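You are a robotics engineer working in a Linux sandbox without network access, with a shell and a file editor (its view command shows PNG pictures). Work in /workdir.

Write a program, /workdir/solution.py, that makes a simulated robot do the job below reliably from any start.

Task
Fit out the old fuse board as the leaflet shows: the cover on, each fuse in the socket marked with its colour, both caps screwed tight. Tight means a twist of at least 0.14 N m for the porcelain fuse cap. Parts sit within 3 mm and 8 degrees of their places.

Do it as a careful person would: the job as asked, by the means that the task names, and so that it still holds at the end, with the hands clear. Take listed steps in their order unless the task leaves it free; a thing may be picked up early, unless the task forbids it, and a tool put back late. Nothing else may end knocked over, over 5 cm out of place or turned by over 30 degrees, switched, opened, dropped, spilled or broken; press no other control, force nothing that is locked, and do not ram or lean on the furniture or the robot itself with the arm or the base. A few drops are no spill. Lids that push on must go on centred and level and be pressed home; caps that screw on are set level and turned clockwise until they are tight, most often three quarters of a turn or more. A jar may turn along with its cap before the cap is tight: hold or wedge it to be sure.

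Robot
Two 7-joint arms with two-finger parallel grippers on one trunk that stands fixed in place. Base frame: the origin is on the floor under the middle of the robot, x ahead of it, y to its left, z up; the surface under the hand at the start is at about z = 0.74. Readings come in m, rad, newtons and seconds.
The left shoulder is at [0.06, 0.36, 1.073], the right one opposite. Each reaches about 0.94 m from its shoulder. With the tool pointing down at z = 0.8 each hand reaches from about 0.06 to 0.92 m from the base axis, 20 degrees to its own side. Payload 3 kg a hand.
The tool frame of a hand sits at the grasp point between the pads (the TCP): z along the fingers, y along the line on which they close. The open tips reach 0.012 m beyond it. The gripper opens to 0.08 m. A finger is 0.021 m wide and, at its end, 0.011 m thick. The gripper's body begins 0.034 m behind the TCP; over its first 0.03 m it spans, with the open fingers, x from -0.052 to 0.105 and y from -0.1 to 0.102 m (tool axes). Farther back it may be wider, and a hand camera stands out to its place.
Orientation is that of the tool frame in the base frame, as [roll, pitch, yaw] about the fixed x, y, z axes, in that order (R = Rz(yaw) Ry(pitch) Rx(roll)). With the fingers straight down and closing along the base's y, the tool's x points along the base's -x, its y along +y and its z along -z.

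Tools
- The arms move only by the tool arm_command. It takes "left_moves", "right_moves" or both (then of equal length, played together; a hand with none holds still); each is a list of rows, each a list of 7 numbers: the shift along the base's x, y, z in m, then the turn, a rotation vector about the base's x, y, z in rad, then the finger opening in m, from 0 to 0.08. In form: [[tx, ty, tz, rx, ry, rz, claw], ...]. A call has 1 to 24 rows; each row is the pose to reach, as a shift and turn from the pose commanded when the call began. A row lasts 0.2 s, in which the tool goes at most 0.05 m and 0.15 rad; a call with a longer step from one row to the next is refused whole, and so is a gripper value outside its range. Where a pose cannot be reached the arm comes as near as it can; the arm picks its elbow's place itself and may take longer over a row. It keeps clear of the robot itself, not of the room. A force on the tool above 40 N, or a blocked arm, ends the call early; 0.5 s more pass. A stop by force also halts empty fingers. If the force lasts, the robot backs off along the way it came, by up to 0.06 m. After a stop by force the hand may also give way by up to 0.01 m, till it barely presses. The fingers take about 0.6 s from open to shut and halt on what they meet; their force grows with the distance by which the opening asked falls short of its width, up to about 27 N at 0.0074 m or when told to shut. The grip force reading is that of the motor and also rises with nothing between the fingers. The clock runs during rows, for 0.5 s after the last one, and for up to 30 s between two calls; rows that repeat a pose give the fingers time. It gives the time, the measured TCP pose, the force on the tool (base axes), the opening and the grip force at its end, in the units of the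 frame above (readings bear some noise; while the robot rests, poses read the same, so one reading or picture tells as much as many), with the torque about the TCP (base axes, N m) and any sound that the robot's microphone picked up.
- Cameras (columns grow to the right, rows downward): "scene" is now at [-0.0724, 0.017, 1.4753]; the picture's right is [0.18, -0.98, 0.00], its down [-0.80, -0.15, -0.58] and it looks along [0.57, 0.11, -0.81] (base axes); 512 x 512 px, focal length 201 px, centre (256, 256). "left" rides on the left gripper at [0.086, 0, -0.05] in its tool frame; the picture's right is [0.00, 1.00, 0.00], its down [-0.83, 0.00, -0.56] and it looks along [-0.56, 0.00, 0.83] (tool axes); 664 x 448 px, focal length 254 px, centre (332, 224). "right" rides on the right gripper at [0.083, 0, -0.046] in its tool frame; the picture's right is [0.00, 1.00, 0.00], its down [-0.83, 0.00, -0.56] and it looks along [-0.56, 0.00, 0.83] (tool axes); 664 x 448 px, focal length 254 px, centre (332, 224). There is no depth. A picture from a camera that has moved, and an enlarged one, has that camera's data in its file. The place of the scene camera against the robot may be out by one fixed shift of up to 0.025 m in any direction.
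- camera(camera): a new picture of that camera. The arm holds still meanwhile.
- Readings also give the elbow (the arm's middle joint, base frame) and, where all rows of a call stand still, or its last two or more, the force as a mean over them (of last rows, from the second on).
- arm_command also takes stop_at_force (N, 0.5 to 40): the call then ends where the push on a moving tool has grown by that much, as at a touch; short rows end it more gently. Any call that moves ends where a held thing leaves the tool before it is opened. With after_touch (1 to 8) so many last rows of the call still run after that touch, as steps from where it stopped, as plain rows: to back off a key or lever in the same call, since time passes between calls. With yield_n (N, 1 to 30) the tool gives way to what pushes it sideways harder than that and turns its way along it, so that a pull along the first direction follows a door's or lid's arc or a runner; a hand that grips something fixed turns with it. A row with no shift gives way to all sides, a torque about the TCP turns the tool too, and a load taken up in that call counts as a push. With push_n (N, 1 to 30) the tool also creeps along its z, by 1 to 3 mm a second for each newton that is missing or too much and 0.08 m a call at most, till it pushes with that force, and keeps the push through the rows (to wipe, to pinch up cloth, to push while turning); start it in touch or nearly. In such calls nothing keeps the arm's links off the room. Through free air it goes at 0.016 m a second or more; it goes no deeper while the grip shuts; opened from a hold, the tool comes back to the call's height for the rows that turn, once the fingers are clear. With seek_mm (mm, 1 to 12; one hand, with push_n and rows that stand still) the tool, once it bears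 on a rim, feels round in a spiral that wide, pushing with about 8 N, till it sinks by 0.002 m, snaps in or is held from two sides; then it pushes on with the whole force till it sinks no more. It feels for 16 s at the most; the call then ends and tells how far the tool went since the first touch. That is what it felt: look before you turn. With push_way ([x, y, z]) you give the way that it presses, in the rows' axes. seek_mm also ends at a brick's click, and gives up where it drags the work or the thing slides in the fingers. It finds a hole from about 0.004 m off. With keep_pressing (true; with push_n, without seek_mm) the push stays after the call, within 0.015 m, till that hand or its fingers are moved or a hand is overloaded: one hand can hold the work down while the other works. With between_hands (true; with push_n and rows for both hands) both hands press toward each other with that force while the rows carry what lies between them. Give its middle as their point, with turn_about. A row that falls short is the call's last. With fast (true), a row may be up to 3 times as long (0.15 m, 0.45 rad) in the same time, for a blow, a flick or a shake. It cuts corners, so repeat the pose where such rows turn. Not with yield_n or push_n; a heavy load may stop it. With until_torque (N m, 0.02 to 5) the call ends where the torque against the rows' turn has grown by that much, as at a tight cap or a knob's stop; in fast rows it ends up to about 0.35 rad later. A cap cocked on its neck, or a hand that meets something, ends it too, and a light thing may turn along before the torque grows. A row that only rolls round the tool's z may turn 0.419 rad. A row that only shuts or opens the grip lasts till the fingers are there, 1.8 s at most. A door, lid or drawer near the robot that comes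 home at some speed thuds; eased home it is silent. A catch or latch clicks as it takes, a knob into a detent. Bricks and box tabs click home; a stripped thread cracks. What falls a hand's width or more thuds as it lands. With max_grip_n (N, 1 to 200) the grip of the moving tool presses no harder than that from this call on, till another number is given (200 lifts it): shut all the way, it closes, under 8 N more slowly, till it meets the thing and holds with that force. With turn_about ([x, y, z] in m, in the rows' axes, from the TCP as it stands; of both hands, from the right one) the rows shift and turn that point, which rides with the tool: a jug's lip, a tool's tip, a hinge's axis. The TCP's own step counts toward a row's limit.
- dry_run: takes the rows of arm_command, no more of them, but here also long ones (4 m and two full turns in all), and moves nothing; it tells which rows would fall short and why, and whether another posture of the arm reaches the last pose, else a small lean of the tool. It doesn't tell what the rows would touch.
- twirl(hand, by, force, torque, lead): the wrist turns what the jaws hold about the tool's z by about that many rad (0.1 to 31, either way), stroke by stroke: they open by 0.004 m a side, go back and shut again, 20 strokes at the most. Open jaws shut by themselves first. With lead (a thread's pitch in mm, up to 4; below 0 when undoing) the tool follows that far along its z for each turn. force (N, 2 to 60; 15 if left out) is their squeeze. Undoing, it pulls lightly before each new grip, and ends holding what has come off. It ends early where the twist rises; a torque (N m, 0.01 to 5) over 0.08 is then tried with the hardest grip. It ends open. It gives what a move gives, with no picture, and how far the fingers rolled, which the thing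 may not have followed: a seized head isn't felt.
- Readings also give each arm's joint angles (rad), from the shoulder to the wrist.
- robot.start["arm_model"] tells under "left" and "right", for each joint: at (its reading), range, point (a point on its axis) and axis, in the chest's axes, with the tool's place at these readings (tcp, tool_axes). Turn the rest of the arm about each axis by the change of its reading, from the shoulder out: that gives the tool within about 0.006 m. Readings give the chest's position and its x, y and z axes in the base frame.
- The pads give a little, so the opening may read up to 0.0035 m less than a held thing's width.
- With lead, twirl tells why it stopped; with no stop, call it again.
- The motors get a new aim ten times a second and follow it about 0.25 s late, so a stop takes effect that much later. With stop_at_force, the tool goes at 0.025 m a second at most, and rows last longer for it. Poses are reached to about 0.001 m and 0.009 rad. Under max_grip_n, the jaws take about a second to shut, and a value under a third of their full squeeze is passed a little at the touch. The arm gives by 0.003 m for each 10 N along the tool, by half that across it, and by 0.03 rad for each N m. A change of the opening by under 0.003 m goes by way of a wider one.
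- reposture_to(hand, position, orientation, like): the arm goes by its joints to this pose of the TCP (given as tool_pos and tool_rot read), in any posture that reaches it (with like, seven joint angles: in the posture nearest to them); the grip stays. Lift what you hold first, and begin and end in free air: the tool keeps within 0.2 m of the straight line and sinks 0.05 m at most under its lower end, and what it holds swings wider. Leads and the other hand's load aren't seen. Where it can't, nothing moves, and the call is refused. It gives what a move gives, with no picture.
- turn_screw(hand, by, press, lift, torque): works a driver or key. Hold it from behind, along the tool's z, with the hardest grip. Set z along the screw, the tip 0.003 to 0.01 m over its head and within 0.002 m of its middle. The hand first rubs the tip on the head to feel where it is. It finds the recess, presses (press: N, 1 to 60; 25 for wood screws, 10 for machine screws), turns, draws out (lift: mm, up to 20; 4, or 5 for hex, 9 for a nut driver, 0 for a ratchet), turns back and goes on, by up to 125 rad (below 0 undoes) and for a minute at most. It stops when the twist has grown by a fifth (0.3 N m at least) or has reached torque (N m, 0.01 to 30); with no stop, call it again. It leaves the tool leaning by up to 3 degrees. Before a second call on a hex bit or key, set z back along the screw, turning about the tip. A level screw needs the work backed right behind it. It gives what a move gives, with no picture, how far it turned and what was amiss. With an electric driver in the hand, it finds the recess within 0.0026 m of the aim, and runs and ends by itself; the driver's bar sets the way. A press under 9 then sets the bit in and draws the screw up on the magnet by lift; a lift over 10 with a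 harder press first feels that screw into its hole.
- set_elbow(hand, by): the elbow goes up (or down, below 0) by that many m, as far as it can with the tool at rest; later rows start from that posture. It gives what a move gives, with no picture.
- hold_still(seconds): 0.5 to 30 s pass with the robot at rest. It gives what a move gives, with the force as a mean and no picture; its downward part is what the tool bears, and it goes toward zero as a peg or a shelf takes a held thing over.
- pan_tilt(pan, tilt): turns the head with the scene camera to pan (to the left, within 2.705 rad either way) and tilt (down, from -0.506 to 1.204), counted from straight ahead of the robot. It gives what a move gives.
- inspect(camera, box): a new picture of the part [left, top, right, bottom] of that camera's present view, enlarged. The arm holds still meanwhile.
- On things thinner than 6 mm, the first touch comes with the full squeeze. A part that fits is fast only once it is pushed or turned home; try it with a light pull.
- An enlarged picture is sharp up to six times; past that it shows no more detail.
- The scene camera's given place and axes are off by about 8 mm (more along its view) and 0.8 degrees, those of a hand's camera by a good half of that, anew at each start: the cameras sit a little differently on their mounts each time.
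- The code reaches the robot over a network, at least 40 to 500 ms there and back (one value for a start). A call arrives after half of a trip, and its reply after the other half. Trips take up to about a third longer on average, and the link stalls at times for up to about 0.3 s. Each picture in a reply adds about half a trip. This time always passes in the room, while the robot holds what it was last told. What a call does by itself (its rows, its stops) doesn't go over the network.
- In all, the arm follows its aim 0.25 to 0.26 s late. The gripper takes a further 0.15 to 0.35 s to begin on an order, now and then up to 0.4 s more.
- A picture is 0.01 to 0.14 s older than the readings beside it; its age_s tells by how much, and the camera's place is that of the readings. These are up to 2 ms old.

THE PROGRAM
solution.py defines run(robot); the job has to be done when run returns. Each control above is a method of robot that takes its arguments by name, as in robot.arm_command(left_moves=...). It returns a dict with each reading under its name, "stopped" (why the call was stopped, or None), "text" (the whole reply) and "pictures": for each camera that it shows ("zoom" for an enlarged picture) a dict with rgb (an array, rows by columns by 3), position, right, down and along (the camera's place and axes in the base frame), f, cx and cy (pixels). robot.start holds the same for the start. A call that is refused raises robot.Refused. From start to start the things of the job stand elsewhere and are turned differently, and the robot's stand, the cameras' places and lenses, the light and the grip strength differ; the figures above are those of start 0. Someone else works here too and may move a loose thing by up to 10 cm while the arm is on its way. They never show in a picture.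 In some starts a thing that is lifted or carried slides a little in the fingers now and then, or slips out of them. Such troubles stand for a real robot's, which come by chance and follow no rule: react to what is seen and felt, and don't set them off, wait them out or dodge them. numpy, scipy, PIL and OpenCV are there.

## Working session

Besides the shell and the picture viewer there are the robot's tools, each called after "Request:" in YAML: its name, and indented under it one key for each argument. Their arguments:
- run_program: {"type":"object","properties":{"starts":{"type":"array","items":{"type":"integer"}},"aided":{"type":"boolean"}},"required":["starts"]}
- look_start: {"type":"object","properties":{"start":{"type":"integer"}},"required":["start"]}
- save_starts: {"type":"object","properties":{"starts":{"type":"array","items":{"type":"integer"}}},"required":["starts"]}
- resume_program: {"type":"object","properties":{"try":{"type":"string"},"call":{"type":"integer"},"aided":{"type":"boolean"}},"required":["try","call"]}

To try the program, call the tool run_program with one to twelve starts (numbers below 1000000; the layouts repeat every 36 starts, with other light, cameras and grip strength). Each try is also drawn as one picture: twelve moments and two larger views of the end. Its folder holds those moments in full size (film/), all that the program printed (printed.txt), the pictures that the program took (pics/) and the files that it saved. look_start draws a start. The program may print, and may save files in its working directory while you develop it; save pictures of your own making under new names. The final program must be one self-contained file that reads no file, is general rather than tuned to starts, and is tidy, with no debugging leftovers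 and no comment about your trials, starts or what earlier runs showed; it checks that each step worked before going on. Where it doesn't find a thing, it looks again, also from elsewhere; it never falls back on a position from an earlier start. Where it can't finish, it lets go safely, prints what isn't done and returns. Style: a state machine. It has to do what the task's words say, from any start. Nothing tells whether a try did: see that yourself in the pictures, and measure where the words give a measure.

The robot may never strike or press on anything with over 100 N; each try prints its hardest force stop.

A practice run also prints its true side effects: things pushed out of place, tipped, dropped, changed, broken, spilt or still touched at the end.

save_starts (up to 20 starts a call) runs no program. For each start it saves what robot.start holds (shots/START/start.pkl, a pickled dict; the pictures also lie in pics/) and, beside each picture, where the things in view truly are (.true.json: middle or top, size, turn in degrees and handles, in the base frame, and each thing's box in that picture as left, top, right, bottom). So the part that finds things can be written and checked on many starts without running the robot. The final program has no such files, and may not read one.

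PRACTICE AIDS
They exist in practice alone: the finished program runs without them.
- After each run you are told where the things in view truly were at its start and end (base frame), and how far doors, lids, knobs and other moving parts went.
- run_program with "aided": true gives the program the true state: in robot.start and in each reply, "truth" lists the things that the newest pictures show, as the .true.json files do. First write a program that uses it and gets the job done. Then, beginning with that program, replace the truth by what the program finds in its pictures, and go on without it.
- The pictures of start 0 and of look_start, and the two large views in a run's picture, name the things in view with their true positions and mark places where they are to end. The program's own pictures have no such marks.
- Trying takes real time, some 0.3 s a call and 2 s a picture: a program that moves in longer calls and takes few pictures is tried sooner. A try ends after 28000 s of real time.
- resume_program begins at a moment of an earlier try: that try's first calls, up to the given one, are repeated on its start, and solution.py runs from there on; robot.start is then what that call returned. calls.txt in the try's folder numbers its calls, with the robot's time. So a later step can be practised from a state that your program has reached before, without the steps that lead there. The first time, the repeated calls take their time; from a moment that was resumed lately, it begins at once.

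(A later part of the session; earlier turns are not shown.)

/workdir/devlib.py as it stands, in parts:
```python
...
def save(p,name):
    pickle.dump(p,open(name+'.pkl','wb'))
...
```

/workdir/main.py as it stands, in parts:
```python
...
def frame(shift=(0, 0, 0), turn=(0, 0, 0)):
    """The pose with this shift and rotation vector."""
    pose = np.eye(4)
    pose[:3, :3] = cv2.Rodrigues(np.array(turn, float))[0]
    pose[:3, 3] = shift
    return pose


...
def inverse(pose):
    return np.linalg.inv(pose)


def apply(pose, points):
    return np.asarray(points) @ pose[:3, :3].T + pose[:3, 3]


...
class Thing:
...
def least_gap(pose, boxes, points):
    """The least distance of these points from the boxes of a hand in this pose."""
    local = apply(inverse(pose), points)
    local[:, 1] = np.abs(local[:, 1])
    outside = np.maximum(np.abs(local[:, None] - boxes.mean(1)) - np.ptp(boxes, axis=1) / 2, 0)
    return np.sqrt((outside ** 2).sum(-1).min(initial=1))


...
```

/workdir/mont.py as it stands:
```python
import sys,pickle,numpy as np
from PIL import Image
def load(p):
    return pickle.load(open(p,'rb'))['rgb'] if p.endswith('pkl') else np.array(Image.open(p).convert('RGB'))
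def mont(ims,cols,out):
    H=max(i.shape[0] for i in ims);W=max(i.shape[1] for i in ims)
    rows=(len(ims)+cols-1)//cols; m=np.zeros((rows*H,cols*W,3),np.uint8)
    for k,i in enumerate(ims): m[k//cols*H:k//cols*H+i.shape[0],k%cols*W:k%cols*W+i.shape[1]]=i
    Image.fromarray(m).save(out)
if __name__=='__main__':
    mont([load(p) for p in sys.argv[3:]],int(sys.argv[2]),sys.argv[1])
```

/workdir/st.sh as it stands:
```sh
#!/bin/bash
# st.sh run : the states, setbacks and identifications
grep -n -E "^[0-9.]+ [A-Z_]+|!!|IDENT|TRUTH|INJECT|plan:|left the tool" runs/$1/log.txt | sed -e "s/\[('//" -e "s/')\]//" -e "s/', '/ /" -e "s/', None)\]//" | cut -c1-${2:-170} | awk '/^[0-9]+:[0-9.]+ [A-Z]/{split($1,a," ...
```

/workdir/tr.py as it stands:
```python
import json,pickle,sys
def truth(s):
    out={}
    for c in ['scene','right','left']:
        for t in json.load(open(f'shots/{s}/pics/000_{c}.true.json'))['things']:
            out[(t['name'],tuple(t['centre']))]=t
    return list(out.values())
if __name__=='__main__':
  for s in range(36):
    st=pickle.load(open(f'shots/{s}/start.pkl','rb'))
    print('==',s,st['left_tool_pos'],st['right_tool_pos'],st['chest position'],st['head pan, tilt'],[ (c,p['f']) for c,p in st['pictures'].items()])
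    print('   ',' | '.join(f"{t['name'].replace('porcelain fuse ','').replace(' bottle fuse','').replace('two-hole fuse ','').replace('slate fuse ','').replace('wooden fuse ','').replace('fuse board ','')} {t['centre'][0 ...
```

Request:
run_program:
  starts: [8,26,2,7,19,23,30,33]
  aided: true

```text
start 8: the program ran to its end; ended at 813 s after 426 calls; force stops 0; side effects: none; picture: runs/041_start8/film.png
truly, at the start (base frame, m): slate fuse board middle [0.455, -0.171, 0.771], turned 89.0 degrees; two-hole fuse cover middle [0.454, -0.458, 0.758], turned -81.0 degrees; red bottle fuse middle [0.445, 0.016, 0.765], turned 36.0 degrees; green bottle fuse middle [0.334, -0.07, 0.765], turned -95.0 degrees; porcelain fuse cap middle [0.522, 0.129, 0.756], turned -4.0 degrees; porcelain fuse cap middle [0.509, -0.326, 0.756], turned 155.0 degrees; fuse board leaflet middle [0.763, -0.222, 0.873], turned -88.0 degrees; blue bottle fuse middle [0.38, 0.045, 0.771], turned 90.0 degrees; wooden fuse stand middle [0.38, 0.045, 0.753], turned -90.0 degrees
truly, at the end (base frame, m): slate fuse board middle [0.454, -0.17, 0.771], turned 89.0 degrees; two-hole fuse cover middle [0.439, -0.171, 0.779], turned -91.0 degrees; red bottle fuse middle [0.438, -0.139, 0.794], turned -79.0 degrees; green bottle fuse middle [0.438, -0.201, 0.794], turned 26.0 degrees; porcelain fuse cap middle [0.439, -0.139, 0.809], turned -157.0 degrees; porcelain fuse cap middle [0.438, -0.201, 0.809], turned -147.0 degrees; blue bottle fuse middle [0.38, 0.045, 0.771], turned 90.0 degrees; wooden fuse stand middle [0.38, 0.045, 0.753], turned -90.0 degrees; fuse board leaflet middle [0.763, -0.222, 0.873], turned -88.0 degrees
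Setback in carry: the arm did not get to its pose
Setback in carry: the arm did not get to its pose
Setback in carry: the cap is not in the fingers
Setback in approach: the cap is not where it was seen
Setback in carry: the cap is not in the fingers
The board is fitted out.

start 26: the program ran to its end; ended at 628 s after 327 calls; force stops 0; side effects: none; picture: runs/041_start26/film.png
truly, at the start (base frame, m): slate fuse board middle [0.58, -0.064, 0.771], turned -41.0 degrees; two-hole fuse cover middle [0.71, -0.312, 0.758], turned -65.0 degrees; red bottle fuse middle [0.453, 0.157, 0.765], turned -97.0 degrees; green bottle fuse middle [0.35, 0.027, 0.765], turned -26.0 degrees; porcelain fuse cap middle [0.593, 0.087, 0.756], turned -134.0 degrees; porcelain fuse cap middle [0.653, -0.215, 0.756], turned 46.0 degrees; fuse board leaflet middle [0.847, 0.158, 0.873], turned -28.0 degrees; blue bottle fuse middle [0.414, 0.053, 0.771], turned 135.0 degrees; wooden fuse stand middle [0.414, 0.053, 0.753], turned -45.0 degrees
truly, at the end (base frame, m): slate fuse board middle [0.58, -0.064, 0.771], turned -41.0 degrees; two-hole fuse cover middle [0.591, -0.052, 0.779], turned -40.0 degrees; red bottle fuse middle [0.303, 0.17, 0.751], turned 45.0 degrees; green bottle fuse middle [0.567, -0.032, 0.794], turned -9.0 degrees; porcelain fuse cap middle [0.593, 0.087, 0.756], turned -134.0 degrees; porcelain fuse cap middle [0.653, -0.215, 0.756], turned 46.0 degrees; blue bottle fuse middle [0.414, 0.053, 0.771], turned 135.0 degrees
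Setback in carry: the arm did not get to its pose
Setback in approach: the arm did not get to its pose
Setback in approach: the arm did not get to its pose
Setback in approach: the arm did not get to its pose
Setback in approach: the arm did not get to its pose
Setback in approach: the arm did not get to its pose
Setback in approach: the arm did not get to its pose
Setback in approach: the arm did not get to its pose
Setback in approach: the arm did not get to its pose
Setback in approach: the arm did not get to its pose
Setback in approach: the arm did not get to its pose
Not done: red fuse (red socket), cap (green socket), cap (red socket)

start 2: the program ran to its end; ended at 456 s after 279 calls; force stops 0; side effects: none; picture: runs/041_start2/film.png
truly, at the start (base frame, m): slate fuse board middle [0.345, -0.446, 0.771], turned -64.0 degrees; two-hole fuse cover middle [0.356, -0.682, 0.758], turned -167.0 degrees; red bottle fuse middle [0.41, -0.197, 0.765], turned -140.0 degrees; green bottle fuse middle [0.483, -0.447, 0.765], turned -163.0 degrees; porcelain fuse cap middle [0.447, -0.273, 0.756], turned -28.0 degrees; porcelain fuse cap middle [0.524, -0.599, 0.756], turned 49.0 degrees; blue bottle fuse middle [0.33, -0.205, 0.771], turned 90.0 degrees; wooden fuse stand middle [0.33, -0.205, 0.753], turned -90.0 degrees; fuse board leaflet middle [0.721, -0.413, 0.873], turned -96.0 degrees
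truly, at the end (base frame, m): slate fuse board middle [0.346, -0.446, 0.771], turned -64.0 degrees; two-hole fuse cover middle [0.36, -0.44, 0.779], turned -64.0 degrees; red bottle fuse middle [0.374, -0.467, 0.794], turned -102.0 degrees; green bottle fuse middle [0.347, -0.411, 0.794], turned 75.0 degrees; porcelain fuse cap middle [0.347, -0.411, 0.809], turned 147.0 degrees; porcelain fuse cap middle [0.374, -0.467, 0.809], turned -91.0 degrees; blue bottle fuse middle [0.33, -0.205, 0.771], turned 90.0 degrees; wooden fuse stand middle [0.33, -0.205, 0.753], turned -90.0 degrees; fuse board leaflet middle [0.721, -0.413, 0.873], turned -96.0 degrees
Setback in carry: the arm did not get to its pose
The board is fitted out.

start 7: the program ran to its end; ended at 476 s after 271 calls; force stops 0; side effects: none; picture: runs/041_start7/film.png
truly, at the start (base frame, m): slate fuse board middle [0.724, -0.123, 0.771], turned -103.0 degrees; two-hole fuse cover middle [0.822, -0.364, 0.758], turned -81.0 degrees; red bottle fuse middle [0.657, -0.283, 0.765], turned 146.0 degrees; green bottle fuse middle [0.568, 0.085, 0.765], turned -35.0 degrees; porcelain fuse cap middle [0.655, 0.084, 0.756], turned -140.0 degrees; porcelain fuse cap middle [0.919, -0.255, 0.756], turned -22.0 degrees; fuse board leaflet middle [0.85, 0.097, 0.873], turned -46.0 degrees; blue bottle fuse middle [0.484, -0.018, 0.771], turned 135.0 degrees; wooden fuse stand middle [0.484, -0.018, 0.753], turned -45.0 degrees
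truly, at the end (base frame, m): slate fuse board middle [0.724, -0.122, 0.771], turned -103.0 degrees; two-hole fuse cover middle [0.74, -0.125, 0.779], turned 77.0 degrees; red bottle fuse middle [0.733, -0.156, 0.794], turned 147.0 degrees; green bottle fuse middle [0.747, -0.095, 0.794], turned -62.0 degrees; porcelain fuse cap middle [0.733, -0.156, 0.809], turned 56.0 degrees; porcelain fuse cap middle [0.747, -0.096, 0.809], turned 89.0 degrees; fuse board leaflet middle [0.85, 0.097, 0.873], turned -46.0 degrees; blue bottle fuse middle [0.484, -0.018, 0.771], turned 135.0 degrees; wooden fuse stand middle [0.484, -0.018, 0.753], turned -45.0 degrees
Setback in carry: the arm did not get to its pose
The board is fitted out.

start 19: the program ran to its end; ended at 644 s after 308 calls; force stops 0; side effects: none; picture: runs/041_start19/film.png
truly, at the start (base frame, m): slate fuse board middle [0.732, -0.153, 0.771], turned -165.0 degrees; two-hole fuse cover middle [0.891, -0.26, 0.758], turned 71.0 degrees; red bottle fuse middle [0.595, -0.088, 0.765], turned 102.0 degrees; green bottle fuse middle [0.648, -0.025, 0.765], turned -42.0 degrees; porcelain fuse cap middle [0.631, 0.034, 0.756], turned 35.0 degrees; porcelain fuse cap middle [0.808, -0.35, 0.756], turned -49.0 degrees; blue bottle fuse middle [0.484, -0.018, 0.771], turned 135.0 degrees; wooden fuse stand middle [0.484, -0.018, 0.753], turned -45.0 degrees; fuse board leaflet middle [0.919, 0.079, 0.873], turned -60.0 degrees
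truly, at the end (base frame, m): slate fuse board middle [0.732, -0.153, 0.771], turned -165.0 degrees; two-hole fuse cover middle [0.736, -0.168, 0.779], turned 16.0 degrees; red bottle fuse middle [0.595, -0.088, 0.765], turned 98.0 degrees; green bottle fuse middle [0.657, 0.0, 0.751], turned -12.0 degrees; porcelain fuse cap middle [0.631, 0.034, 0.756], turned 35.0 degrees; porcelain fuse cap middle [0.808, -0.35, 0.756], turned -49.0 degrees; blue bottle fuse middle [0.484, -0.018, 0.771], turned 135.0 degrees; wooden fuse stand middle [0.484, -0.018, 0.753], turned -45.0 degrees; fuse board leaflet middle [0.919, 0.079, 0.873], turned -60.0 degrees
Setback in carry: the green fuse is not in the fingers
Setback in grasp: the fingers did not get down
Setback in grasp: the fingers did not get down
Setback in grasp: the fingers did not get down
Setback in grasp: the fingers did not get down
Setback in grasp: the fingers did not get down
Setback in grasp: the fingers did not get down
Setback in grasp: the fingers did not get down
Setback in grasp: the fingers did not get down
Setback in grasp: the fingers did not get down
Setback in grasp: the fingers did not get down
Setback in grasp: the fingers did not get down
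Not done: green fuse (green socket), red fuse (red socket), cap (green socket), cap (red socket)

start 23: the program ran to its end; ended at 516 s after 285 calls; force stops 0; side effects: none; picture: runs/041_start23/film.png
truly, at the start (base frame, m): slate fuse board middle [0.464, -0.021, 0.771], turned -177.0 degrees; two-hole fuse cover middle [0.551, -0.233, 0.758], turned 172.0 degrees; red bottle fuse middle [0.506, 0.18, 0.765], turned -145.0 degrees; green bottle fuse middle [0.567, 0.109, 0.765], turned 100.0 degrees; porcelain fuse cap middle [0.372, -0.133, 0.756], turned -163.0 degrees; porcelain fuse cap middle [0.453, -0.198, 0.756], turned 0.0 degrees; blue bottle fuse middle [0.38, 0.145, 0.771], turned 90.0 degrees; wooden fuse stand middle [0.38, 0.145, 0.753], turned -90.0 degrees; fuse board leaflet middle [0.735, 0.008, 0.873], turned -89.0 degrees
truly, at the end (base frame, m): slate fuse board middle [0.463, -0.021, 0.771], turned -177.0 degrees; two-hole fuse cover middle [0.464, -0.036, 0.779], turned -177.0 degrees; red bottle fuse middle [0.433, -0.038, 0.794], turned 175.0 degrees; green bottle fuse middle [0.495, -0.036, 0.794], turned -168.0 degrees; porcelain fuse cap middle [0.495, -0.035, 0.809], turned 26.0 degrees; porcelain fuse cap middle [0.433, -0.038, 0.808], turned -169.0 degrees; blue bottle fuse middle [0.38, 0.145, 0.771], turned 90.0 degrees; wooden fuse stand middle [0.38, 0.145, 0.753], turned -90.0 degrees; fuse board leaflet middle [0.735, 0.008, 0.873], turned -89.0 degrees; porcelain switch insert middle [0.39, -0.63, 0.764], turned -65.0 degrees
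Setback in carry: the arm did not get to its pose
The board is fitted out.

start 30: the program ran to its end; ended at 515 s after 292 calls; force stops 0; side effects: none; picture: runs/041_start30/film.png
truly, at the start (base frame, m): slate fuse board middle [0.609, -0.072, 0.771], turned -48.0 degrees; two-hole fuse cover middle [0.839, -0.207, 0.758], turned 25.0 degrees; red bottle fuse middle [0.487, -0.102, 0.765], turned -90.0 degrees; green bottle fuse middle [0.52, -0.153, 0.765], turned -119.0 degrees; porcelain fuse cap middle [0.689, 0.057, 0.756], turned -102.0 degrees; porcelain fuse cap middle [0.751, -0.268, 0.756], turned 20.0 degrees; fuse board leaflet middle [0.839, 0.183, 0.873], turned -34.0 degrees; blue bottle fuse middle [0.414, 0.053, 0.771], turned 135.0 degrees; wooden fuse stand middle [0.414, 0.053, 0.753], turned -45.0 degrees
truly, at the end (base frame, m): slate fuse board middle [0.608, -0.072, 0.771], turned -48.0 degrees; two-hole fuse cover middle [0.62, -0.062, 0.779], turned 133.0 degrees; red bottle fuse middle [0.641, -0.085, 0.794], turned -43.0 degrees; green bottle fuse middle [0.599, -0.039, 0.794], turned -122.0 degrees; porcelain fuse cap middle [0.599, -0.039, 0.809], turned 65.0 degrees; porcelain fuse cap middle [0.641, -0.084, 0.809], turned -95.0 degrees; blue bottle fuse middle [0.414, 0.053, 0.771], turned 135.0 degrees; fuse board leaflet middle [0.839, 0.183, 0.873], turned -34.0 degrees; wooden fuse stand middle [0.414, 0.053, 0.753], turned -45.0 degrees
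Setback in carry: the cap is not in the fingers
The board is fitted out.

start 33: the program ran to its end; ended at 715 s after 398 calls; force stops 0; side effects: none; picture: runs/041_start33/film.png
truly, at the start (base frame, m): slate fuse board middle [0.735, -0.128, 0.771], turned 148.0 degrees; two-hole fuse cover middle [0.847, -0.302, 0.758], turned -158.0 degrees; red bottle fuse middle [0.659, 0.066, 0.765], turned -10.0 degrees; green bottle fuse middle [0.411, 0.119, 0.765], turned -69.0 degrees; porcelain fuse cap middle [0.622, 0.125, 0.756], turned 29.0 degrees; porcelain fuse cap middle [0.791, 0.018, 0.756], turned 100.0 degrees; blue bottle fuse middle [0.52, 0.018, 0.771], turned 135.0 degrees; wooden fuse stand middle [0.52, 0.018, 0.753], turned -45.0 degrees
truly, at the end (base frame, m): slate fuse board middle [0.735, -0.128, 0.771], turned 147.0 degrees; two-hole fuse cover middle [0.725, -0.141, 0.779], turned 148.0 degrees; red bottle fuse middle [0.7, -0.125, 0.794], turned -12.0 degrees; green bottle fuse middle [0.752, -0.158, 0.794], turned -115.0 degrees; porcelain fuse cap middle [0.752, -0.158, 0.809], turned 143.0 degrees; porcelain fuse cap middle [0.7, -0.125, 0.809], turned -105.0 degrees; blue bottle fuse middle [0.52, 0.018, 0.771], turned 135.0 degrees; wooden fuse stand middle [0.52, 0.018, 0.753], turned -45.0 degrees; fuse board leaflet middle [1.0, 0.012, 0.873], turned -46.0 degrees
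Setback in carry: the arm did not get to its pose
Setback in carry: the arm did not get to its pose
Setback in grasp: the fingers did not get down
Setback in grasp: the arm fell short of its pose
Setback in carry: the board is not seen where it was
The board is fitted out.
```

```bash
cd /workdir; ./st.sh 041_start26 200 | grep -v TRUTH | head -40; grep -n -B3 -A1 "!!" runs/041_start26/log.txt | cut -c1-420 | sed -n 7,60p
```

```text
1:FIND_BOARD 3:SURVEY 24:CHOOSE 25:PREPARE 
   plan: cost 0.75 right pick [ 0.073  0.655  0.759  0.     0.    -0.     1.165] gripcost 0.00 spot None
27:APPROACH 33:GRASP 42:CARRY 52:INSERT 63:CHECK 73:NEXT_STEP 74:CHOOSE 75:PREPARE 
   plan: cost 0.30 right pick [ 0.924  0.48   0.776  0.    -0.     0.    -0.662] gripcost 0.00 spot None
78:APPROACH 84:GRASP 93:CARRY 103:INSERT 111:CHECK 121:NEXT_STEP 122:CHOOSE 123:PREPARE 
   plan: cost 0.17 right pick [ 0.921  0.649  0.776  0.     0.    -0.     0.126] gripcost 0.00 spot None
126:APPROACH 132:GRASP 141:CARRY 
   INJECT drop in carry 1 of 8
   !! Setback('the arm did not get to its pose')
146:RECOVER 149:SEARCH 
   IDENTIFY v25 at [0.49  0.114 0.752] -> score 0.84 support 174 middle [0.489 0.117 0.751] z-axis [ 0.553 -0.833 -0.002] tilt 90
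174:PREPARE 
   plan: cost 4.17 right pick [ 0.837  0.642  0.756  0.001  0.001 -0.     2.105] gripcost 2.90 spot [0.51  0.16  0.751]
177:APPROACH 183:GRASP 192:CARRY 194:PUT_DOWN 207:SEARCH 
   IDENTIFY v34 at [0.481 0.177 0.752] -> score 0.88 support 191 middle [0.484 0.175 0.751] z-axis [-0.701  0.713  0.002] tilt 90
230:PREPARE 
   plan: cost 5.32 right pick [ 0.9    0.684  0.759 -0.182  0.188  0.    -0.908] gripcost 3.20 spot [0.33  0.16  0.751]
233:APPROACH 238:GRASP 247:CARRY 249:PUT_DOWN 262:SEARCH 
   IDENTIFY v43 at [0.298 0.174 0.752] -> score 0.82 support 157 middle [0.301 0.172 0.75 ] z-axis [-0.689  0.724 -0.018] tilt 91
285:PREPARE 
   plan: cost 3.54 right pick [ 1.16   0.588  0.76  -0.556 -0.53   0.     0.386] gripcost 2.38 spot None
287:APPROACH 
   !! Setback('the arm did not get to its pose')
292:RECOVER 295:SEARCH 
   IDENTIFY v49 at [0.298 0.174 0.752] -> score 0.86 support 180 middle [0.301 0.172 0.751] z-axis [-0.702  0.712 -0.003] tilt 90
319:PREPARE 
   plan: cost 4.45 right pick [ 1.161  0.587  0.76  -0.537 -0.529  0.     0.402] gripcost 2.38 spot None
321:APPROACH 
   !! Setback('the arm did not get to its pose')
326:RECOVER 329:SEARCH 
   IDENTIFY v55 at [0.298 0.174 0.752] -> score 0.87 support 180 middle [0.301 0.172 0.751] z-axis [-0.698  0.716 -0.002] tilt 90
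353:PREPARE 
   plan: cost 5.44 right pick [ 1.16   0.587  0.76  -0.538 -0.525  0.     0.398] gripcost 2.38 spot None
355:APPROACH 
   !! Setback('the arm did not get to its pose')
360:RECOVER 363:SEARCH 
   IDENTIFY v61 at [0.298 0.174 0.752] -> score 0.89 support 194 middle [0.301 0.172 0.75 ] z-axis [-0.704  0.71  -0.005] tilt 90
387:PREPARE 
   plan: cost 6.44 right pick [ 1.161  0.587  0.76  -0.536 -0.532  0.     0.406] gripcost 2.38 spot None
389:APPROACH 
288-      306.6 arm_command 2 rows  pos [0.1127, 0.1077, 1.1196] gap 0.0797 F [1.0, 0.8, 0.1] Tz 0.00 W-0.9  
289-      308.9 reposture_to 0 rows  pos [0.1123, 0.1074, 1.1191] gap 0.0797 F [-0.4, 0.4, -0.4] Tz 0.00 W-0.1 J[1.5, -0.3, 0.0, 2.3, -0.2, 1.1, 1.2]  
290-      310.8 arm_command 18 rows  pos [0.1233, 0.1184, 1.0932] gap 0.0358 F [0.8, 0.0, -0.4] Tz 0.03 W-0.1 J[1.5, -0.2, 0.0, 2.3, -0.2, 1.1, 1.1]  right hand out of reach, approached as far as the arm can: row 2 (row 2: the arm would meet the other arm; short by 0.012 m and 0.07 rad)
291:  !! Setback('the arm did not get to its pose')
292-310.8 RECOVER [('red fuse', 'red')]
--
322-      340.0 arm_command 2 rows  pos [0.1126, 0.1085, 1.1205] gap 0.0800 F [-0.2, -0.4, -0.1] Tz 0.00 W-1.1  
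323-      342.6 reposture_to 0 rows  pos [0.1125, 0.1086, 1.1207] gap 0.0800 F [-0.5, 0.5, -1.1] Tz -0.02 W-0.1 J[1.5, -0.3, 0.0, 2.3, -0.2, 1.1, 1.2]  
324-      344.5 arm_command 18 rows  pos [0.1229, 0.1175, 1.0943] gap 0.0358 F [0.7, -0.1, -0.3] Tz 0.00 W-0.1 J[1.5, -0.2, 0.0, 2.3, -0.2, 1.1, 1.1]  right hand out of reach, approached as far as the arm can: row 2 (row 2: the arm would meet the other arm; short by 0.012 m and 0.07 rad)
325:  !! Setback('the arm did not get to its pose')
326-344.5 RECOVER [('red fuse', 'red')]
--
356-      375.2 arm_command 2 rows  pos [0.1126, 0.1064, 1.1209] gap 0.0795 F [-0.1, -0.2, -0.1] Tz 0.02 W-1.1  
357-      377.8 reposture_to 0 rows  pos [0.1125, 0.1067, 1.121] gap 0.0795 F [-0.3, -0.3, -0.4] Tz 0.02 W-0.1 J[1.5, -0.3, 0.1, 2.3, -0.2, 1.1, 1.2]  
358-      379.7 arm_command 18 rows  pos [0.1231, 0.1165, 1.0926] gap 0.0359 F [-0.1, 0.1, 0.3] Tz -0.02 W-0.1 J[1.5, -0.2, 0.0, 2.3, -0.2, 1.1, 1.1]  right hand out of reach, approached as far as the arm can: row 2 (row 2: the arm would meet the other arm; short by 0.01 m and 0.07 rad)
359:  !! Setback('the arm did not get to its pose')
360-379.7 RECOVER [('red fuse', 'red')]
--
390-      409.4 arm_command 2 rows  pos [0.1128, 0.1076, 1.1198] gap 0.0795 F [0.4, -0.4, -0.3] Tz 0.03 W-1.1  
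391-      411.9 reposture_to 0 rows  pos [0.1121, 0.1077, 1.1199] gap 0.0795 F [0.0, 0.0, 0.1] Tz -0.02 W-0.1 J[1.5, -0.3, 0.0, 2.3, -0.2, 1.1, 1.2]  
392-      413.9 arm_command 18 rows  pos [0.1243, 0.118, 1.0923] gap 0.0356 F [-0.1, -0.1, -0.1] Tz 0.03 W-0.1 J[1.5, -0.2, 0.0, 2.3, -0.2, 1.1, 1.1]  right hand out of reach, approached as far as the arm can: row 2 (row 2: the arm would meet the other arm; short by 0.01 m and 0.07 rad)
393:  !! Setback('the arm did not get to its pose')
394-413.9 RECOVER [('red fuse', 'red')]
--
424-      443.7 arm_command 2 rows  pos [0.1136, 0.1075, 1.1197] gap 0.0800 F [0.0, 0.5, -0.3] Tz 0.01 W-1.1  
425-      446.2 reposture_to 0 rows  pos [0.1133, 0.1073, 1.1195] gap 0.0800 F [-0.2, 0.3, -0.3] Tz -0.02 W-0.1 J[1.5, -0.3, 0.0, 2.3, -0.2, 1.1, 1.2]  
426-      448.2 arm_command 18 rows  pos [0.1242, 0.1166, 1.0931] gap 0.0356 F [0.8, 0.5, 0.0] Tz 0.00 W-0.1 J[1.5, -0.2, 0.0, 2.3, -0.2, 1.1, 1.1]  right hand out of reach, approached as far as the arm can: row 2 (row 2: the arm would meet the other arm; short by 0.012 m and 0.07 rad)
427:  !! Setback('the arm did not get to its pose')
428-448.2 RECOVER [('red fuse', 'red')]
--
458-      481.5 arm_command 2 rows  pos [0.1129, 0.1081, 1.1202] gap 0.0795 F [0.8, 0.2, -0.5] Tz -0.01 W-1.1  
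459-      484.0 reposture_to 0 rows  pos [0.1134, 0.1078, 1.1196] gap 0.0795 F [0.7, 0.4, -0.6] Tz -0.02 W-0.1 J[1.5, -0.3, 0.0, 2.3, -0.2, 1.1, 1.2]  
460-      486.0 arm_command 18 rows  pos [0.1237, 0.1181, 1.094] gap 0.0357 F [0.3, 0.6, 0.0] Tz 0.00 W-0.1 J[1.5, -0.2, 0.0, 2.3, -0.2, 1.1, 1.1]  right hand out of reach, approached as far as the arm can: row 2 (row 2: the arm would meet the other arm; short by 0.012 m and 0.07 rad)
461:  !! Setback('the arm did not get to its pose')
462-486.0 RECOVER [('red fuse', 'red')]
--
492-      517.0 arm_command 2 rows  pos [0.1112, 0.1079, 1.1208] gap 0.0799 F [-0.4, 0.6, 1.4] Tz 0.00 W-1.1  
493-      519.5 reposture_to 0 rows  pos [0.1109, 0.108, 1.1209] gap 0.0799 F [0.9, 0.1, 0.5] Tz -0.01 W-0.1 J[1.5, -0.3, 0.0, 2.3, -0.2, 1.1, 1.2]  
494-      521.5 arm_command 17 rows  pos [0.1215, 0.1179, 1.0944] gap 0.0355 F [-0.2, 0.1, 1.2] Tz 0.01 W-0.1 J[1.5, -0.2, 0.0, 2.3, -0.2, 1.1, 1.1]  right hand out of reach, approached as far as the arm can: row 2 (row 2: the arm would meet the other arm; short by 0.018 m and 0.105 rad)
495:  !! Setback('the arm did not get to its pose')
496-521.5 RECOVER [('red fuse', 'red')]
--
526-      551.6 arm_command 2 rows  pos [0.1128, 0.1062, 1.1214] gap 0.0800 F [0.0, -0.8, 0.1] Tz -0.04 W-1.1  
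527-      554.1 reposture_to 0 rows  pos [0.1125, 0.1061, 1.1213] gap 0.0800 F [-0.2, -0.1, 0.0] Tz 0.02 W-0.1 J[1.5, -0.3, 0.0, 2.3, -0.2, 1.1, 1.2]  
528-      556.1 arm_command 17 rows  pos [0.1235, 0.1162, 1.0935] gap 0.0355 F [-0.1, 0.3, 0.1] Tz -0.03 W-0.1 J[1.5, -0.2, 0.0, 2.3, -0.2, 1.1, 1.1]  right hand out of reach, approached as far as the arm can: row 2 (row 2: the arm would meet the other arm; short by 0.015 m and 0.087 rad)
529:  !! Setback('the arm did not get to its pose')
530-556.1 RECOVER [('red fuse', 'red')]
--
560-      587.7 arm_command 2 rows  pos [0.1121, 0.1069, 1.12] gap 0.0798 F [0.5, -0.4, -0.7] Tz 0.03 W-1.1  
561-      590.3 reposture_to 0 rows  pos [0.1116, 0.1068, 1.1196] gap 0.0798 F [-0.9, -0.3, 0.2] Tz 0.00 W-0.1 J[1.4, -0.3, 0.1, 2.3, -0.2, 1.1, 1.2]  
562-      592.3 arm_command 18 rows  pos [0.1233, 0.1173, 1.0926] gap 0.0355 F [0.1, 0.4, 0.5] Tz 0.00 W-0.1 J[1.4, -0.2, 0.1, 2.3, -0.2, 1.1, 1.1]  right hand out of reach, approached as far as the arm can: row 2 (row 2: the arm would meet the other arm; short by 0.01 m and 0.07 rad)
563:  !! Setback('the arm did not get to its pose')
564-592.3 RECOVER [('red fuse', 'red')]
--
```

```bash
cd /workdir && ./st.sh 041_start19 200 | head -50; grep -n -B6 -A1 "!!" runs/041_start19/log.txt | cut -c1-300 | sed -n 1,50p
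```

```text
1:FIND_BOARD 4:SURVEY 25:CHOOSE 26:PREPARE 
   plan: cost 2.37 right pick [ 0.07   0.818  0.77   0.475 -0.156  0.     0.399] gripcost 1.20 spot None
28:APPROACH 34:GRASP 43:CARRY 53:INSERT 64:CHECK 74:NEXT_STEP 75:CHOOSE 76:SEARCH 
   IDENTIFY v17 at [ 0.646 -0.024  0.762] -> score 0.89 support 231 middle [ 0.648 -0.026  0.767] z-axis [0.003 0.    1.   ] tilt 0
   TRUTH [0.648, -0.025, 0.765] yaw -42.0 tilt 0 [0.74, 0.79]
100:PREPARE 
   plan: cost 0.15 right pick [ 0.516  0.676  0.775 -0.     0.003  0.     0.155] gripcost 0.00 spot None
103:APPROACH 109:GRASP 
   INJECT drop in grasp 0 of 2
120:CARRY 
   !! Setback('the green fuse is not in the fingers')
122:RECOVER 125:SEARCH 
   IDENTIFY v25 at [ 0.655 -0.003  0.752] -> score 0.82 support 175 middle [ 0.656 -0.003  0.75 ] z-axis [-0.203 -0.979  0.004] tilt 90
   TRUTH [0.657, 0.0, 0.751] yaw -12.0 tilt 90 [0.74, 0.762]
150:PREPARE 
   plan: cost 4.26 left pick [-0.56   0.701  0.76   0.731 -0.152  0.    -0.43 ] gripcost 2.38 spot None
153:SURVEY 174:PREPARE 
   plan: cost 3.78 left pick [-0.56   0.701  0.76   0.731 -0.152  0.    -0.43 ] gripcost 2.38 spot None
176:APPROACH 181:GRASP 
   !! Setback('the fingers did not get down')
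185:RECOVER 189:SEARCH 
   IDENTIFY v40 at [ 0.655 -0.009  0.752] -> score 0.81 support 156 middle [ 0.656 -0.004  0.75 ] z-axis [-0.204 -0.979 -0.006] tilt 90
   TRUTH [0.657, 0.0, 0.751] yaw -12.0 tilt 90 [0.74, 0.762]
212:PREPARE 
   plan: cost 4.76 left pick [-0.561  0.701  0.76   0.74  -0.155  0.    -0.43 ] gripcost 2.38 spot None
214:APPROACH 219:GRASP 
   !! Setback('the fingers did not get down')
223:RECOVER 227:SEARCH 
   IDENTIFY v47 at [ 0.655 -0.009  0.752] -> score 0.81 support 156 middle [ 0.656 -0.003  0.751] z-axis [-0.194 -0.981 -0.007] tilt 90
   TRUTH [0.657, 0.0, 0.751] yaw -12.0 tilt 90 [0.74, 0.762]
250:PREPARE 
   plan: cost 5.70 left pick [-0.561  0.701  0.76   0.743 -0.147  0.    -0.42 ] gripcost 2.38 spot None
252:APPROACH 257:GRASP 
   !! Setback('the fingers did not get down')
261:RECOVER 265:SEARCH 
   IDENTIFY v54 at [ 0.652 -0.009  0.752] -> score 0.80 support 155 middle [ 0.656 -0.003  0.75 ] z-axis [-0.205 -0.979 -0.006] tilt 90
   TRUTH [0.657, 0.0, 0.751] yaw -12.0 tilt 90 [0.74, 0.762]
288:PREPARE 
   plan: cost 6.66 left pick [-0.561  0.701  0.76   0.74  -0.155  0.    -0.43 ] gripcost 2.38 spot None
290:APPROACH 295:GRASP 
   !! Setback('the fingers did not get down')
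299:RECOVER 303:SEARCH 
   IDENTIFY v61 at [ 0.652 -0.009  0.752] -> score 0.81 support 156 middle [ 0.656 -0.004  0.751] z-axis [-0.198 -0.98  -0.003] tilt 90
   TRUTH [0.657, 0.0, 0.751] yaw -12.0 tilt 90 [0.74, 0.762]
326:PREPARE 
   plan: cost 7.61 left pick [-0.561  0.701  0.76   0.738 -0.149  0.    -0.424] gripcost 2.38 spot None
328:APPROACH 333:GRASP 
   !! Setback('the fingers did not get down')
337:RECOVER 341:SEARCH 
   IDENTIFY v68 at [ 0.652 -0.009  0.752] -> score 0.81 support 155 middle [ 0.656 -0.003  0.751] z-axis [-0.199 -0.98  -0.013] tilt 91
115-      138.8 arm_command 1 rows  pos [0.6476, -0.0272, 0.7757] gap 0.0202 F [0.1, -0.4, 0.1] Tz -0.01 W-0.4  
116-      140.0 arm_command 1 rows {'stop_at_force': 8} pos [0.6476, -0.0267, 0.7858] gap 0.0202 F [0.6, 0.3, -0.8] Tz 0.01 W-0.4  
117-   INJECT drop in grasp 0 of 2
118-      143.6 arm_command 13 rows  pos [0.6473, -0.0267, 0.8759] gap 0.0294 F [0.4, 0.2, 0.4] Tz -0.04 W-0.9  heard: thud
119-      144.9 arm_command 1 rows  pos [0.6473, -0.0268, 0.8759] gap 0.0000 F [-1.6, 0.7, -0.2] Tz -0.02 W-0.9  
120-144.9 CARRY [('green fuse', 'green')]
121:  !! Setback('the green fuse is not in the fingers')
122-144.9 RECOVER [('green fuse', 'green')]
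--
178-    v036 whole
179-      fit[refit] green fuse score 0.85 at [0.6619, 0.0252, 0.7489] moved [ 0.1  0.7 -1.3] tilt 89.8
180-   loose: [('cap', [0.809, -0.351], 0.94), ('red fuse', [0.593, -0.091], 0.91), ('stand', [0.482, -0.021], 0.9), ('cap', [0.63, 0.034], 0.77), ('cap', [1.01, -0.535], 0.61), ('green fuse', [0.662, 0.025], 0.85)]
181-217.3 GRASP [('green fuse', 'green')]
182-      220.1 arm_command 1 rows  pos [0.645, -0.0522, 0.8021] gap 0.0356 F [0.4, 0.7, -0.1] Tz 0.01 W-0.1  
183-      222.2 arm_command 2 rows {'stop_at_force': 4} pos [0.6484, -0.0384, 0.7872] gap 0.0356 F [-0.4, 0.3, 1.3] Tz 0.00 W-0.1 stopped in row 1 (left hand): the force on the tool changed by as much as was asked; the c 
184:  !! Setback('the fingers did not get down')
185-222.2 RECOVER [('green fuse', 'green')]
--
216-    v043 whole
217-      fit[refit] green fuse score 0.87 at [0.6618, 0.0258, 0.7493] moved [ 0.2  2.  -1.4] tilt 90.4
218-   loose: [('cap', [0.806, -0.352], 1.0), ('red fuse', [0.594, -0.09], 0.89), ('stand', [0.484, -0.019], 0.88), ('cap', [0.63, 0.034], 0.78), ('cap', [1.01, -0.535], 0.61), ('green fuse', [0.662, 0.026], 0.87)]
219-257.0 GRASP [('green fuse', 'green')]
220-      259.3 arm_command 1 rows  pos [0.6451, -0.0524, 0.8015] gap 0.0358 F [0.3, 0.0, 0.4] Tz -0.01 W-0.1  
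221-      261.2 arm_command 2 rows {'stop_at_force': 4} pos [0.6489, -0.039, 0.7886] gap 0.0358 F [-0.1, 0.5, 0.4] Tz 0.03 W-0.1 stopped in row 1 (left hand): the force on the tool changed by as much as was asked; the c 
222:  !! Setback('the fingers did not get down')
223-261.2 RECOVER [('green fuse', 'green')]
--
254-    v050 whole
255-      fit[refit] green fuse score 0.85 at [0.6618, 0.0258, 0.7493] moved [ 0.7  1.5 -1.5] tilt 90.4
256-   loose: [('cap', [0.806, -0.351], 0.95), ('red fuse', [0.594, -0.089], 0.89), ('stand', [0.484, -0.019], 0.86), ('cap', [0.63, 0.034], 0.78), ('cap', [1.01, -0.535], 0.61), ('green fuse', [0.662, 0.026], 0.85)]
257-296.4 GRASP [('green fuse', 'green')]
258-      298.8 arm_command 1 rows  pos [0.6458, -0.052, 0.8027] gap 0.0357 F [-0.2, -0.1, -0.7] Tz 0.01 W-0.2  
259-      300.8 arm_command 2 rows {'stop_at_force': 4} pos [0.6496, -0.0375, 0.7877] gap 0.0357 F [0.0, 0.1, 1.0] Tz 0.01 W-0.2 stopped in row 1 (left hand): the force on the tool changed by as much as was asked; the c 
260:  !! Setback('the fingers did not get down')
261-300.8 RECOVER [('green fuse', 'green')]
--
292-    v057 whole
293-      fit[refit] green fuse score 0.89 at [0.6616, 0.0256, 0.7493] moved [-0.1  1.6 -1.1] tilt 90.3
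294-   loose: [('cap', [0.806, -0.351], 1.0), ('stand', [0.484, -0.019], 0.9), ('red fuse', [0.594, -0.09], 0.89), ('cap', [0.63, 0.034], 0.8), ('cap', [1.01, -0.535], 0.61), ('green fuse', [0.662, 0.026], 0.89)]
295-336.2 GRASP [('green fuse', 'green')]
296-      339.3 arm_command 1 rows  pos [0.6457, -0.0514, 0.8025] gap 0.0351 F [1.1, -0.6, -0.2] Tz 0.01 W-0.2  
297-      341.4 arm_command 2 rows {'stop_at_force': 4} pos [0.6494, -0.0367, 0.788] gap 0.0351 F [0.3, -0.2, 0.0] Tz -0.02 W-0.2 stopped in row 1 (left hand): the force on the tool changed by as much as was asked; the c 
298:  !! Setback('the fingers did not get down')
299-341.4 RECOVER [('green fuse', 'green')]
--
330-    v064 whole
331-      fit[refit] green fuse score 0.88 at [0.662, 0.0255, 0.7491] moved [ 0.6  1.6 -1.5] tilt 90.2
332-   loose: [('cap', [0.807, -0.351], 1.0), ('red fuse', [0.594, -0.089], 0.89), ('stand', [0.484, -0.019], 0.85), ('cap', [0.63, 0.034], 0.78), ('cap', [1.01, -0.535], 0.61), ('green fuse', [0.662, 0.026], 0.88)]
333-376.4 GRASP [('green fuse', 'green')]
334-      379.0 arm_command 1 rows  pos [0.6466, -0.0525, 0.8028] gap 0.0357 F [-0.1, -0.3, 0.5] Tz -0.04 W-0.2  
```

```bash
cd /workdir && ls runs/041_start19 | grep -v pkl; ls runs/041_start19/film; grep -c "did not get down" runs/0*/log.txt | grep -v ":0"; ./st.sh 041_start33 200 | grep -v TRUTH | tail -32; grep -n -B8 -A1 -E "!!.*(get down|fell short)" runs/041_start33/log.txt | cut -c1-330; grep -n "stopped" runs/041_start19/calls.txt | head -5; sed -n 85,92p runs/041_start19/calls.txt | cut -c1-300
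```

```text
calls.txt
film
film.png
log.txt
pics
printed.txt
solution.py
00_0s.png
01_37s.png
02_61s.png
03_85s.png
04_112s.png
05_156s.png
06_220s.png
07_276s.png
08_347s.png
09_430s.png
10_534s.png
11_644s.png
runs/036_start14/log.txt:1
runs/041_start19/log.txt:11
runs/041_start33/log.txt:1
   plan: cost 0.12 right pick [ 0.71   0.742  0.759  0.    -0.     0.     0.075] gripcost 0.00 spot None
226:APPROACH 232:GRASP 241:CARRY 
   INJECT drop in carry 5 of 8
   !! Setback('the arm did not get to its pose')
246:RECOVER 250:SEARCH 
   IDENTIFY v39 at [ 0.748 -0.078  0.772] -> score 0.68 support 121 middle [ 0.745 -0.079  0.777] z-axis [ 0.019 -0.013 -1.   ] tilt 179
276:PREPARE 
   plan: cost 6.04 left pick [-0.57   0.813  0.788 -0.412  0.017  0.    -0.306] gripcost 3.00 spot [0.531 0.191 0.765]
280:SURVEY 301:PREPARE 
   plan: cost 5.33 left pick [-0.57   0.813  0.788 -0.412  0.017  0.    -0.306] gripcost 3.00 spot [0.651 0.161 0.765]
304:APPROACH 309:GRASP 318:CARRY 321:PUT_DOWN 334:SEARCH 
   IDENTIFY v56 at [0.646 0.156 0.752] -> score 0.81 support 166 middle [0.644 0.158 0.757] z-axis [-0.715 -0.699  0.03 ] tilt 88
360:PREPARE 
   plan: cost 4.61 right pick [ 0.725  0.776  0.76   0.399 -0.407  0.     2.406] gripcost 2.30 spot None
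363:APPROACH 369:GRASP 
   !! Setback('the fingers did not get down')
373:RECOVER 377:SEARCH 
   IDENTIFY v63 at [0.64  0.156 0.762] -> score 0.88 support 190 middle [0.644 0.158 0.757] z-axis [-0.699 -0.714  0.03 ] tilt 88
404:PREPARE 
   plan: cost 5.15 right pick [ 0.725  0.776  0.762  0.336 -0.329  0.    -0.715] gripcost 3.25 spot None
406:APPROACH 411:GRASP 
   !! Setback('the arm fell short of its pose')
417:RECOVER 421:SEARCH 
   IDENTIFY v71 at [0.64  0.156 0.762] -> score 0.88 support 192 middle [0.644 0.158 0.757] z-axis [-0.683 -0.73   0.024] tilt 89
445:PREPARE 
   plan: cost 5.24 right pick [ 0.725  0.776  0.76   0.42  -0.394  0.     2.449] gripcost 2.30 spot None
447:APPROACH 453:GRASP 462:CARRY 
   !! Setback('the board is not seen where it was')
467:RECOVER 474:CARRY 496:INSERT 504:CHECK 514:TIGHTEN 568:CHECK 578:NEXT_STEP 579:CHOOSE 580:PREPARE 
   plan: cost 1.33 right pick [ 0.478  0.822  0.761  0.141 -0.141  0.    -0.478] gripcost 0.30 spot None
583:APPROACH 589:GRASP 598:CARRY 608:INSERT 616:CHECK 626:TIGHTEN 670:CHECK 680:NEXT_STEP 681:FINISH 

364-      373.6 arm_command 22 rows  pos [0.6474, -0.1511, 0.8803] gap 0.0478 F [0.2, 0.2, 0.1] Tz 0.01 W2.4  
365-      375.8 arm_command 7 rows  pos [0.6185, 0.1317, 0.8115] gap 0.0478 F [0.5, -0.7, -0.4] Tz 0.00 W2.1  
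366-    v059 whole
367-      fit[refit] cap score 0.80 at [0.655, 0.1695, 0.7565] moved [-1.2 -0.   0.3] tilt 88.3
368-   loose: [('stand', [0.52, 0.018], 0.99), ('cap', [0.791, 0.018], 0.86), ('cap', [1.051, -0.479], 0.66), ('cap', [0.511, 0.05], 0.44), ('cap', [1.038, -0.454], 0.44), ('cap', [0.655, 0.17], 0.8)]
369-375.8 GRASP [('cap', 'green')]
370-      377.8 arm_command 1 rows  pos [0.6184, 0.131, 0.8107] gap 0.0478 F [0.2, 0.2, -0.3] Tz -0.02 W2.1  
371-      379.2 arm_command 2 rows {'stop_at_force': 4} pos [0.625, 0.1382, 0.7937] gap 0.0478 F [0.0, 0.1, 0.0] Tz 0.00 W2.1 J[2.9, -1.7, -1.8, 1.6, -2.1, 0.9, -2.4]  right hand out of reach, approached as far as the arm can: row 1 (row 1: joint 1, 2 at its end (1 is at the shoulder); short by 0.022 m and 0.0 rad)
372:  !! Setback('the fingers did not get down')
373-379.2 RECOVER [('cap', 'green')]
--
408-    v066 whole
409-      fit[refit] cap score 0.72 at [0.6548, 0.1692, 0.7559] moved [-0.4 -0.6 -0.3] tilt 88.3
410-   loose: [('stand', [0.52, 0.017], 0.98), ('cap', [0.79, 0.018], 0.9), ('cap', [1.051, -0.479], 0.66), ('cap', [0.511, 0.05], 0.44), ('cap', [1.038, -0.454], 0.44), ('cap', [0.655, 0.169], 0.72)]
411-421.1 GRASP [('cap', 'green')]
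412-      423.0 arm_command 1 rows  pos [0.6212, 0.1346, 0.8144] gap 0.0479 F [0.8, -0.2, -0.5] Tz 0.02 W-0.1  
413-      425.8 arm_command 2 rows {'stop_at_force': 4} pos [0.6388, 0.154, 0.7657] gap 0.0479 F [-1.0, -1.0, -0.7] Tz 0.00 W-0.1  
414-    v067 zoom
415-      fit[refit] cap score 0.44 at [0.6602, 0.1697, 0.7553] moved [ 5.3  0.4 -0.6] tilt 88.3
416:  !! Setback('the arm fell short of its pose')
417-425.8 RECOVER [('cap', 'green')]
85 190.4 s arm_command
86 190.7 s camera
87 191.2 s inspect
88 194.7 s arm_command
89 195.0 s camera
90 195.4 s inspect
91 198.2 s arm_command
92 198.5 s camera
```

View /workdir/runs/041_start19/film.png

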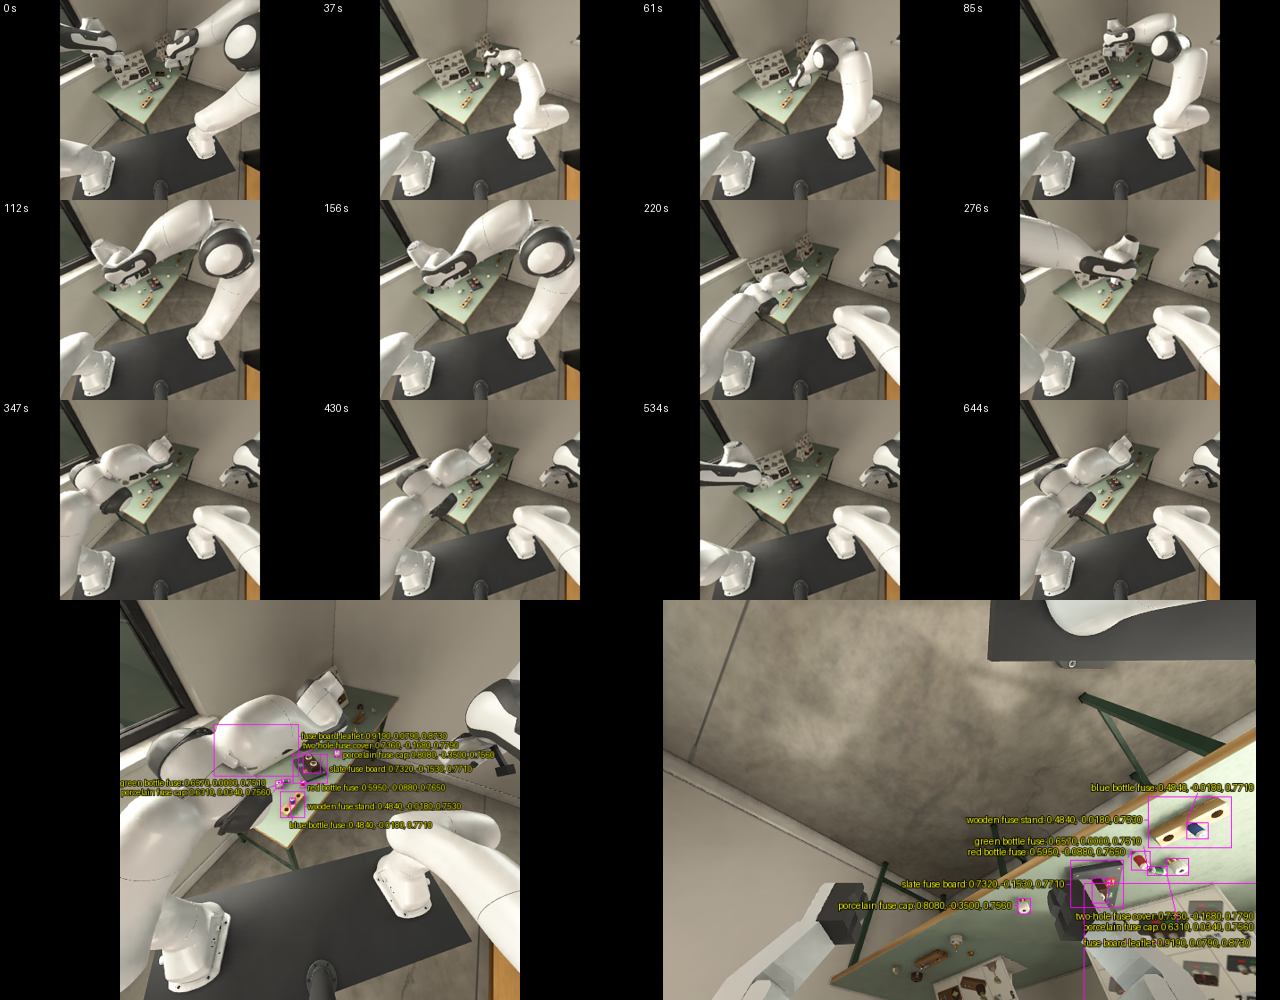

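```bash
cd /workdir && export OMP_NUM_THREADS=1 OPENBLAS_NUM_THREADS=1 && cat > w6.py <<'EOF'
from tl import *
p=pickle.load(open('runs/041_start19/v036.pkl','rb')); T=p['tool'].copy(); T[:3,3]=(0.6484,-0.0384,0.7872)
print(T)
for name,th in (('red',S.Thing('red fuse',S.frame((0.595,-0.088,0.74)))),('board',S.Thing('board',p['board'][0],shape=p['board'][1])),('cap',S.Thing('cap',S.frame((0.631,0.034,0.74))))):
    L=S.apply(S.inverse(T),th.points); boxes=np.vstack([S.BODY_BOXES,S.FINGER_BOXES+(0,0.018,0)])
    g=[S.least_gap(T,boxes,q[None]) for q in th.points]; k=np.argmin(g); print(name,g[k]*1000,L[k]*1000, 'max local x',L[L[:,0].argmax()]*1000)
EOF
python3 w6.py; python3 - <<'EOF'
from PIL import Image
im=Image.open('/workdir/start0/pics/000_scene.png'); print(im.size)
EOF
ls runs/041_start19/pics | head -3; python3 -c "
from PIL import Image
a=Image.open('/workdir/runs/041_start19/film/06_220s.png'); print(a.size); a.resize((a.size[0]*2,a.size[1]*2),Image.LANCZOS).save('/workdir/o.png')"
```

```text
[[ 0.14  0.98  0.14  0.65]
 [ 0.72 -0.2   0.67 -0.04]
 [ 0.68  0.   -0.73  0.79]
 [ 0.    0.    0.    1.  ]]
red 5.2176323163757585 [-36.22 -42.94 -37.78] max local x [-36.22 -42.94 -37.78]
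board 18.257592819002017 [-66.65  23.96 -26.04] max local x [-16.87 164.24  21.17]
cap 38.22371741975229 [ 24.23 -30.35  47.86] max local x [ 50.9  -32.57  66.5 ]
(512, 512)
000_left.json
000_left.png
000_right.json
(640, 400)
```

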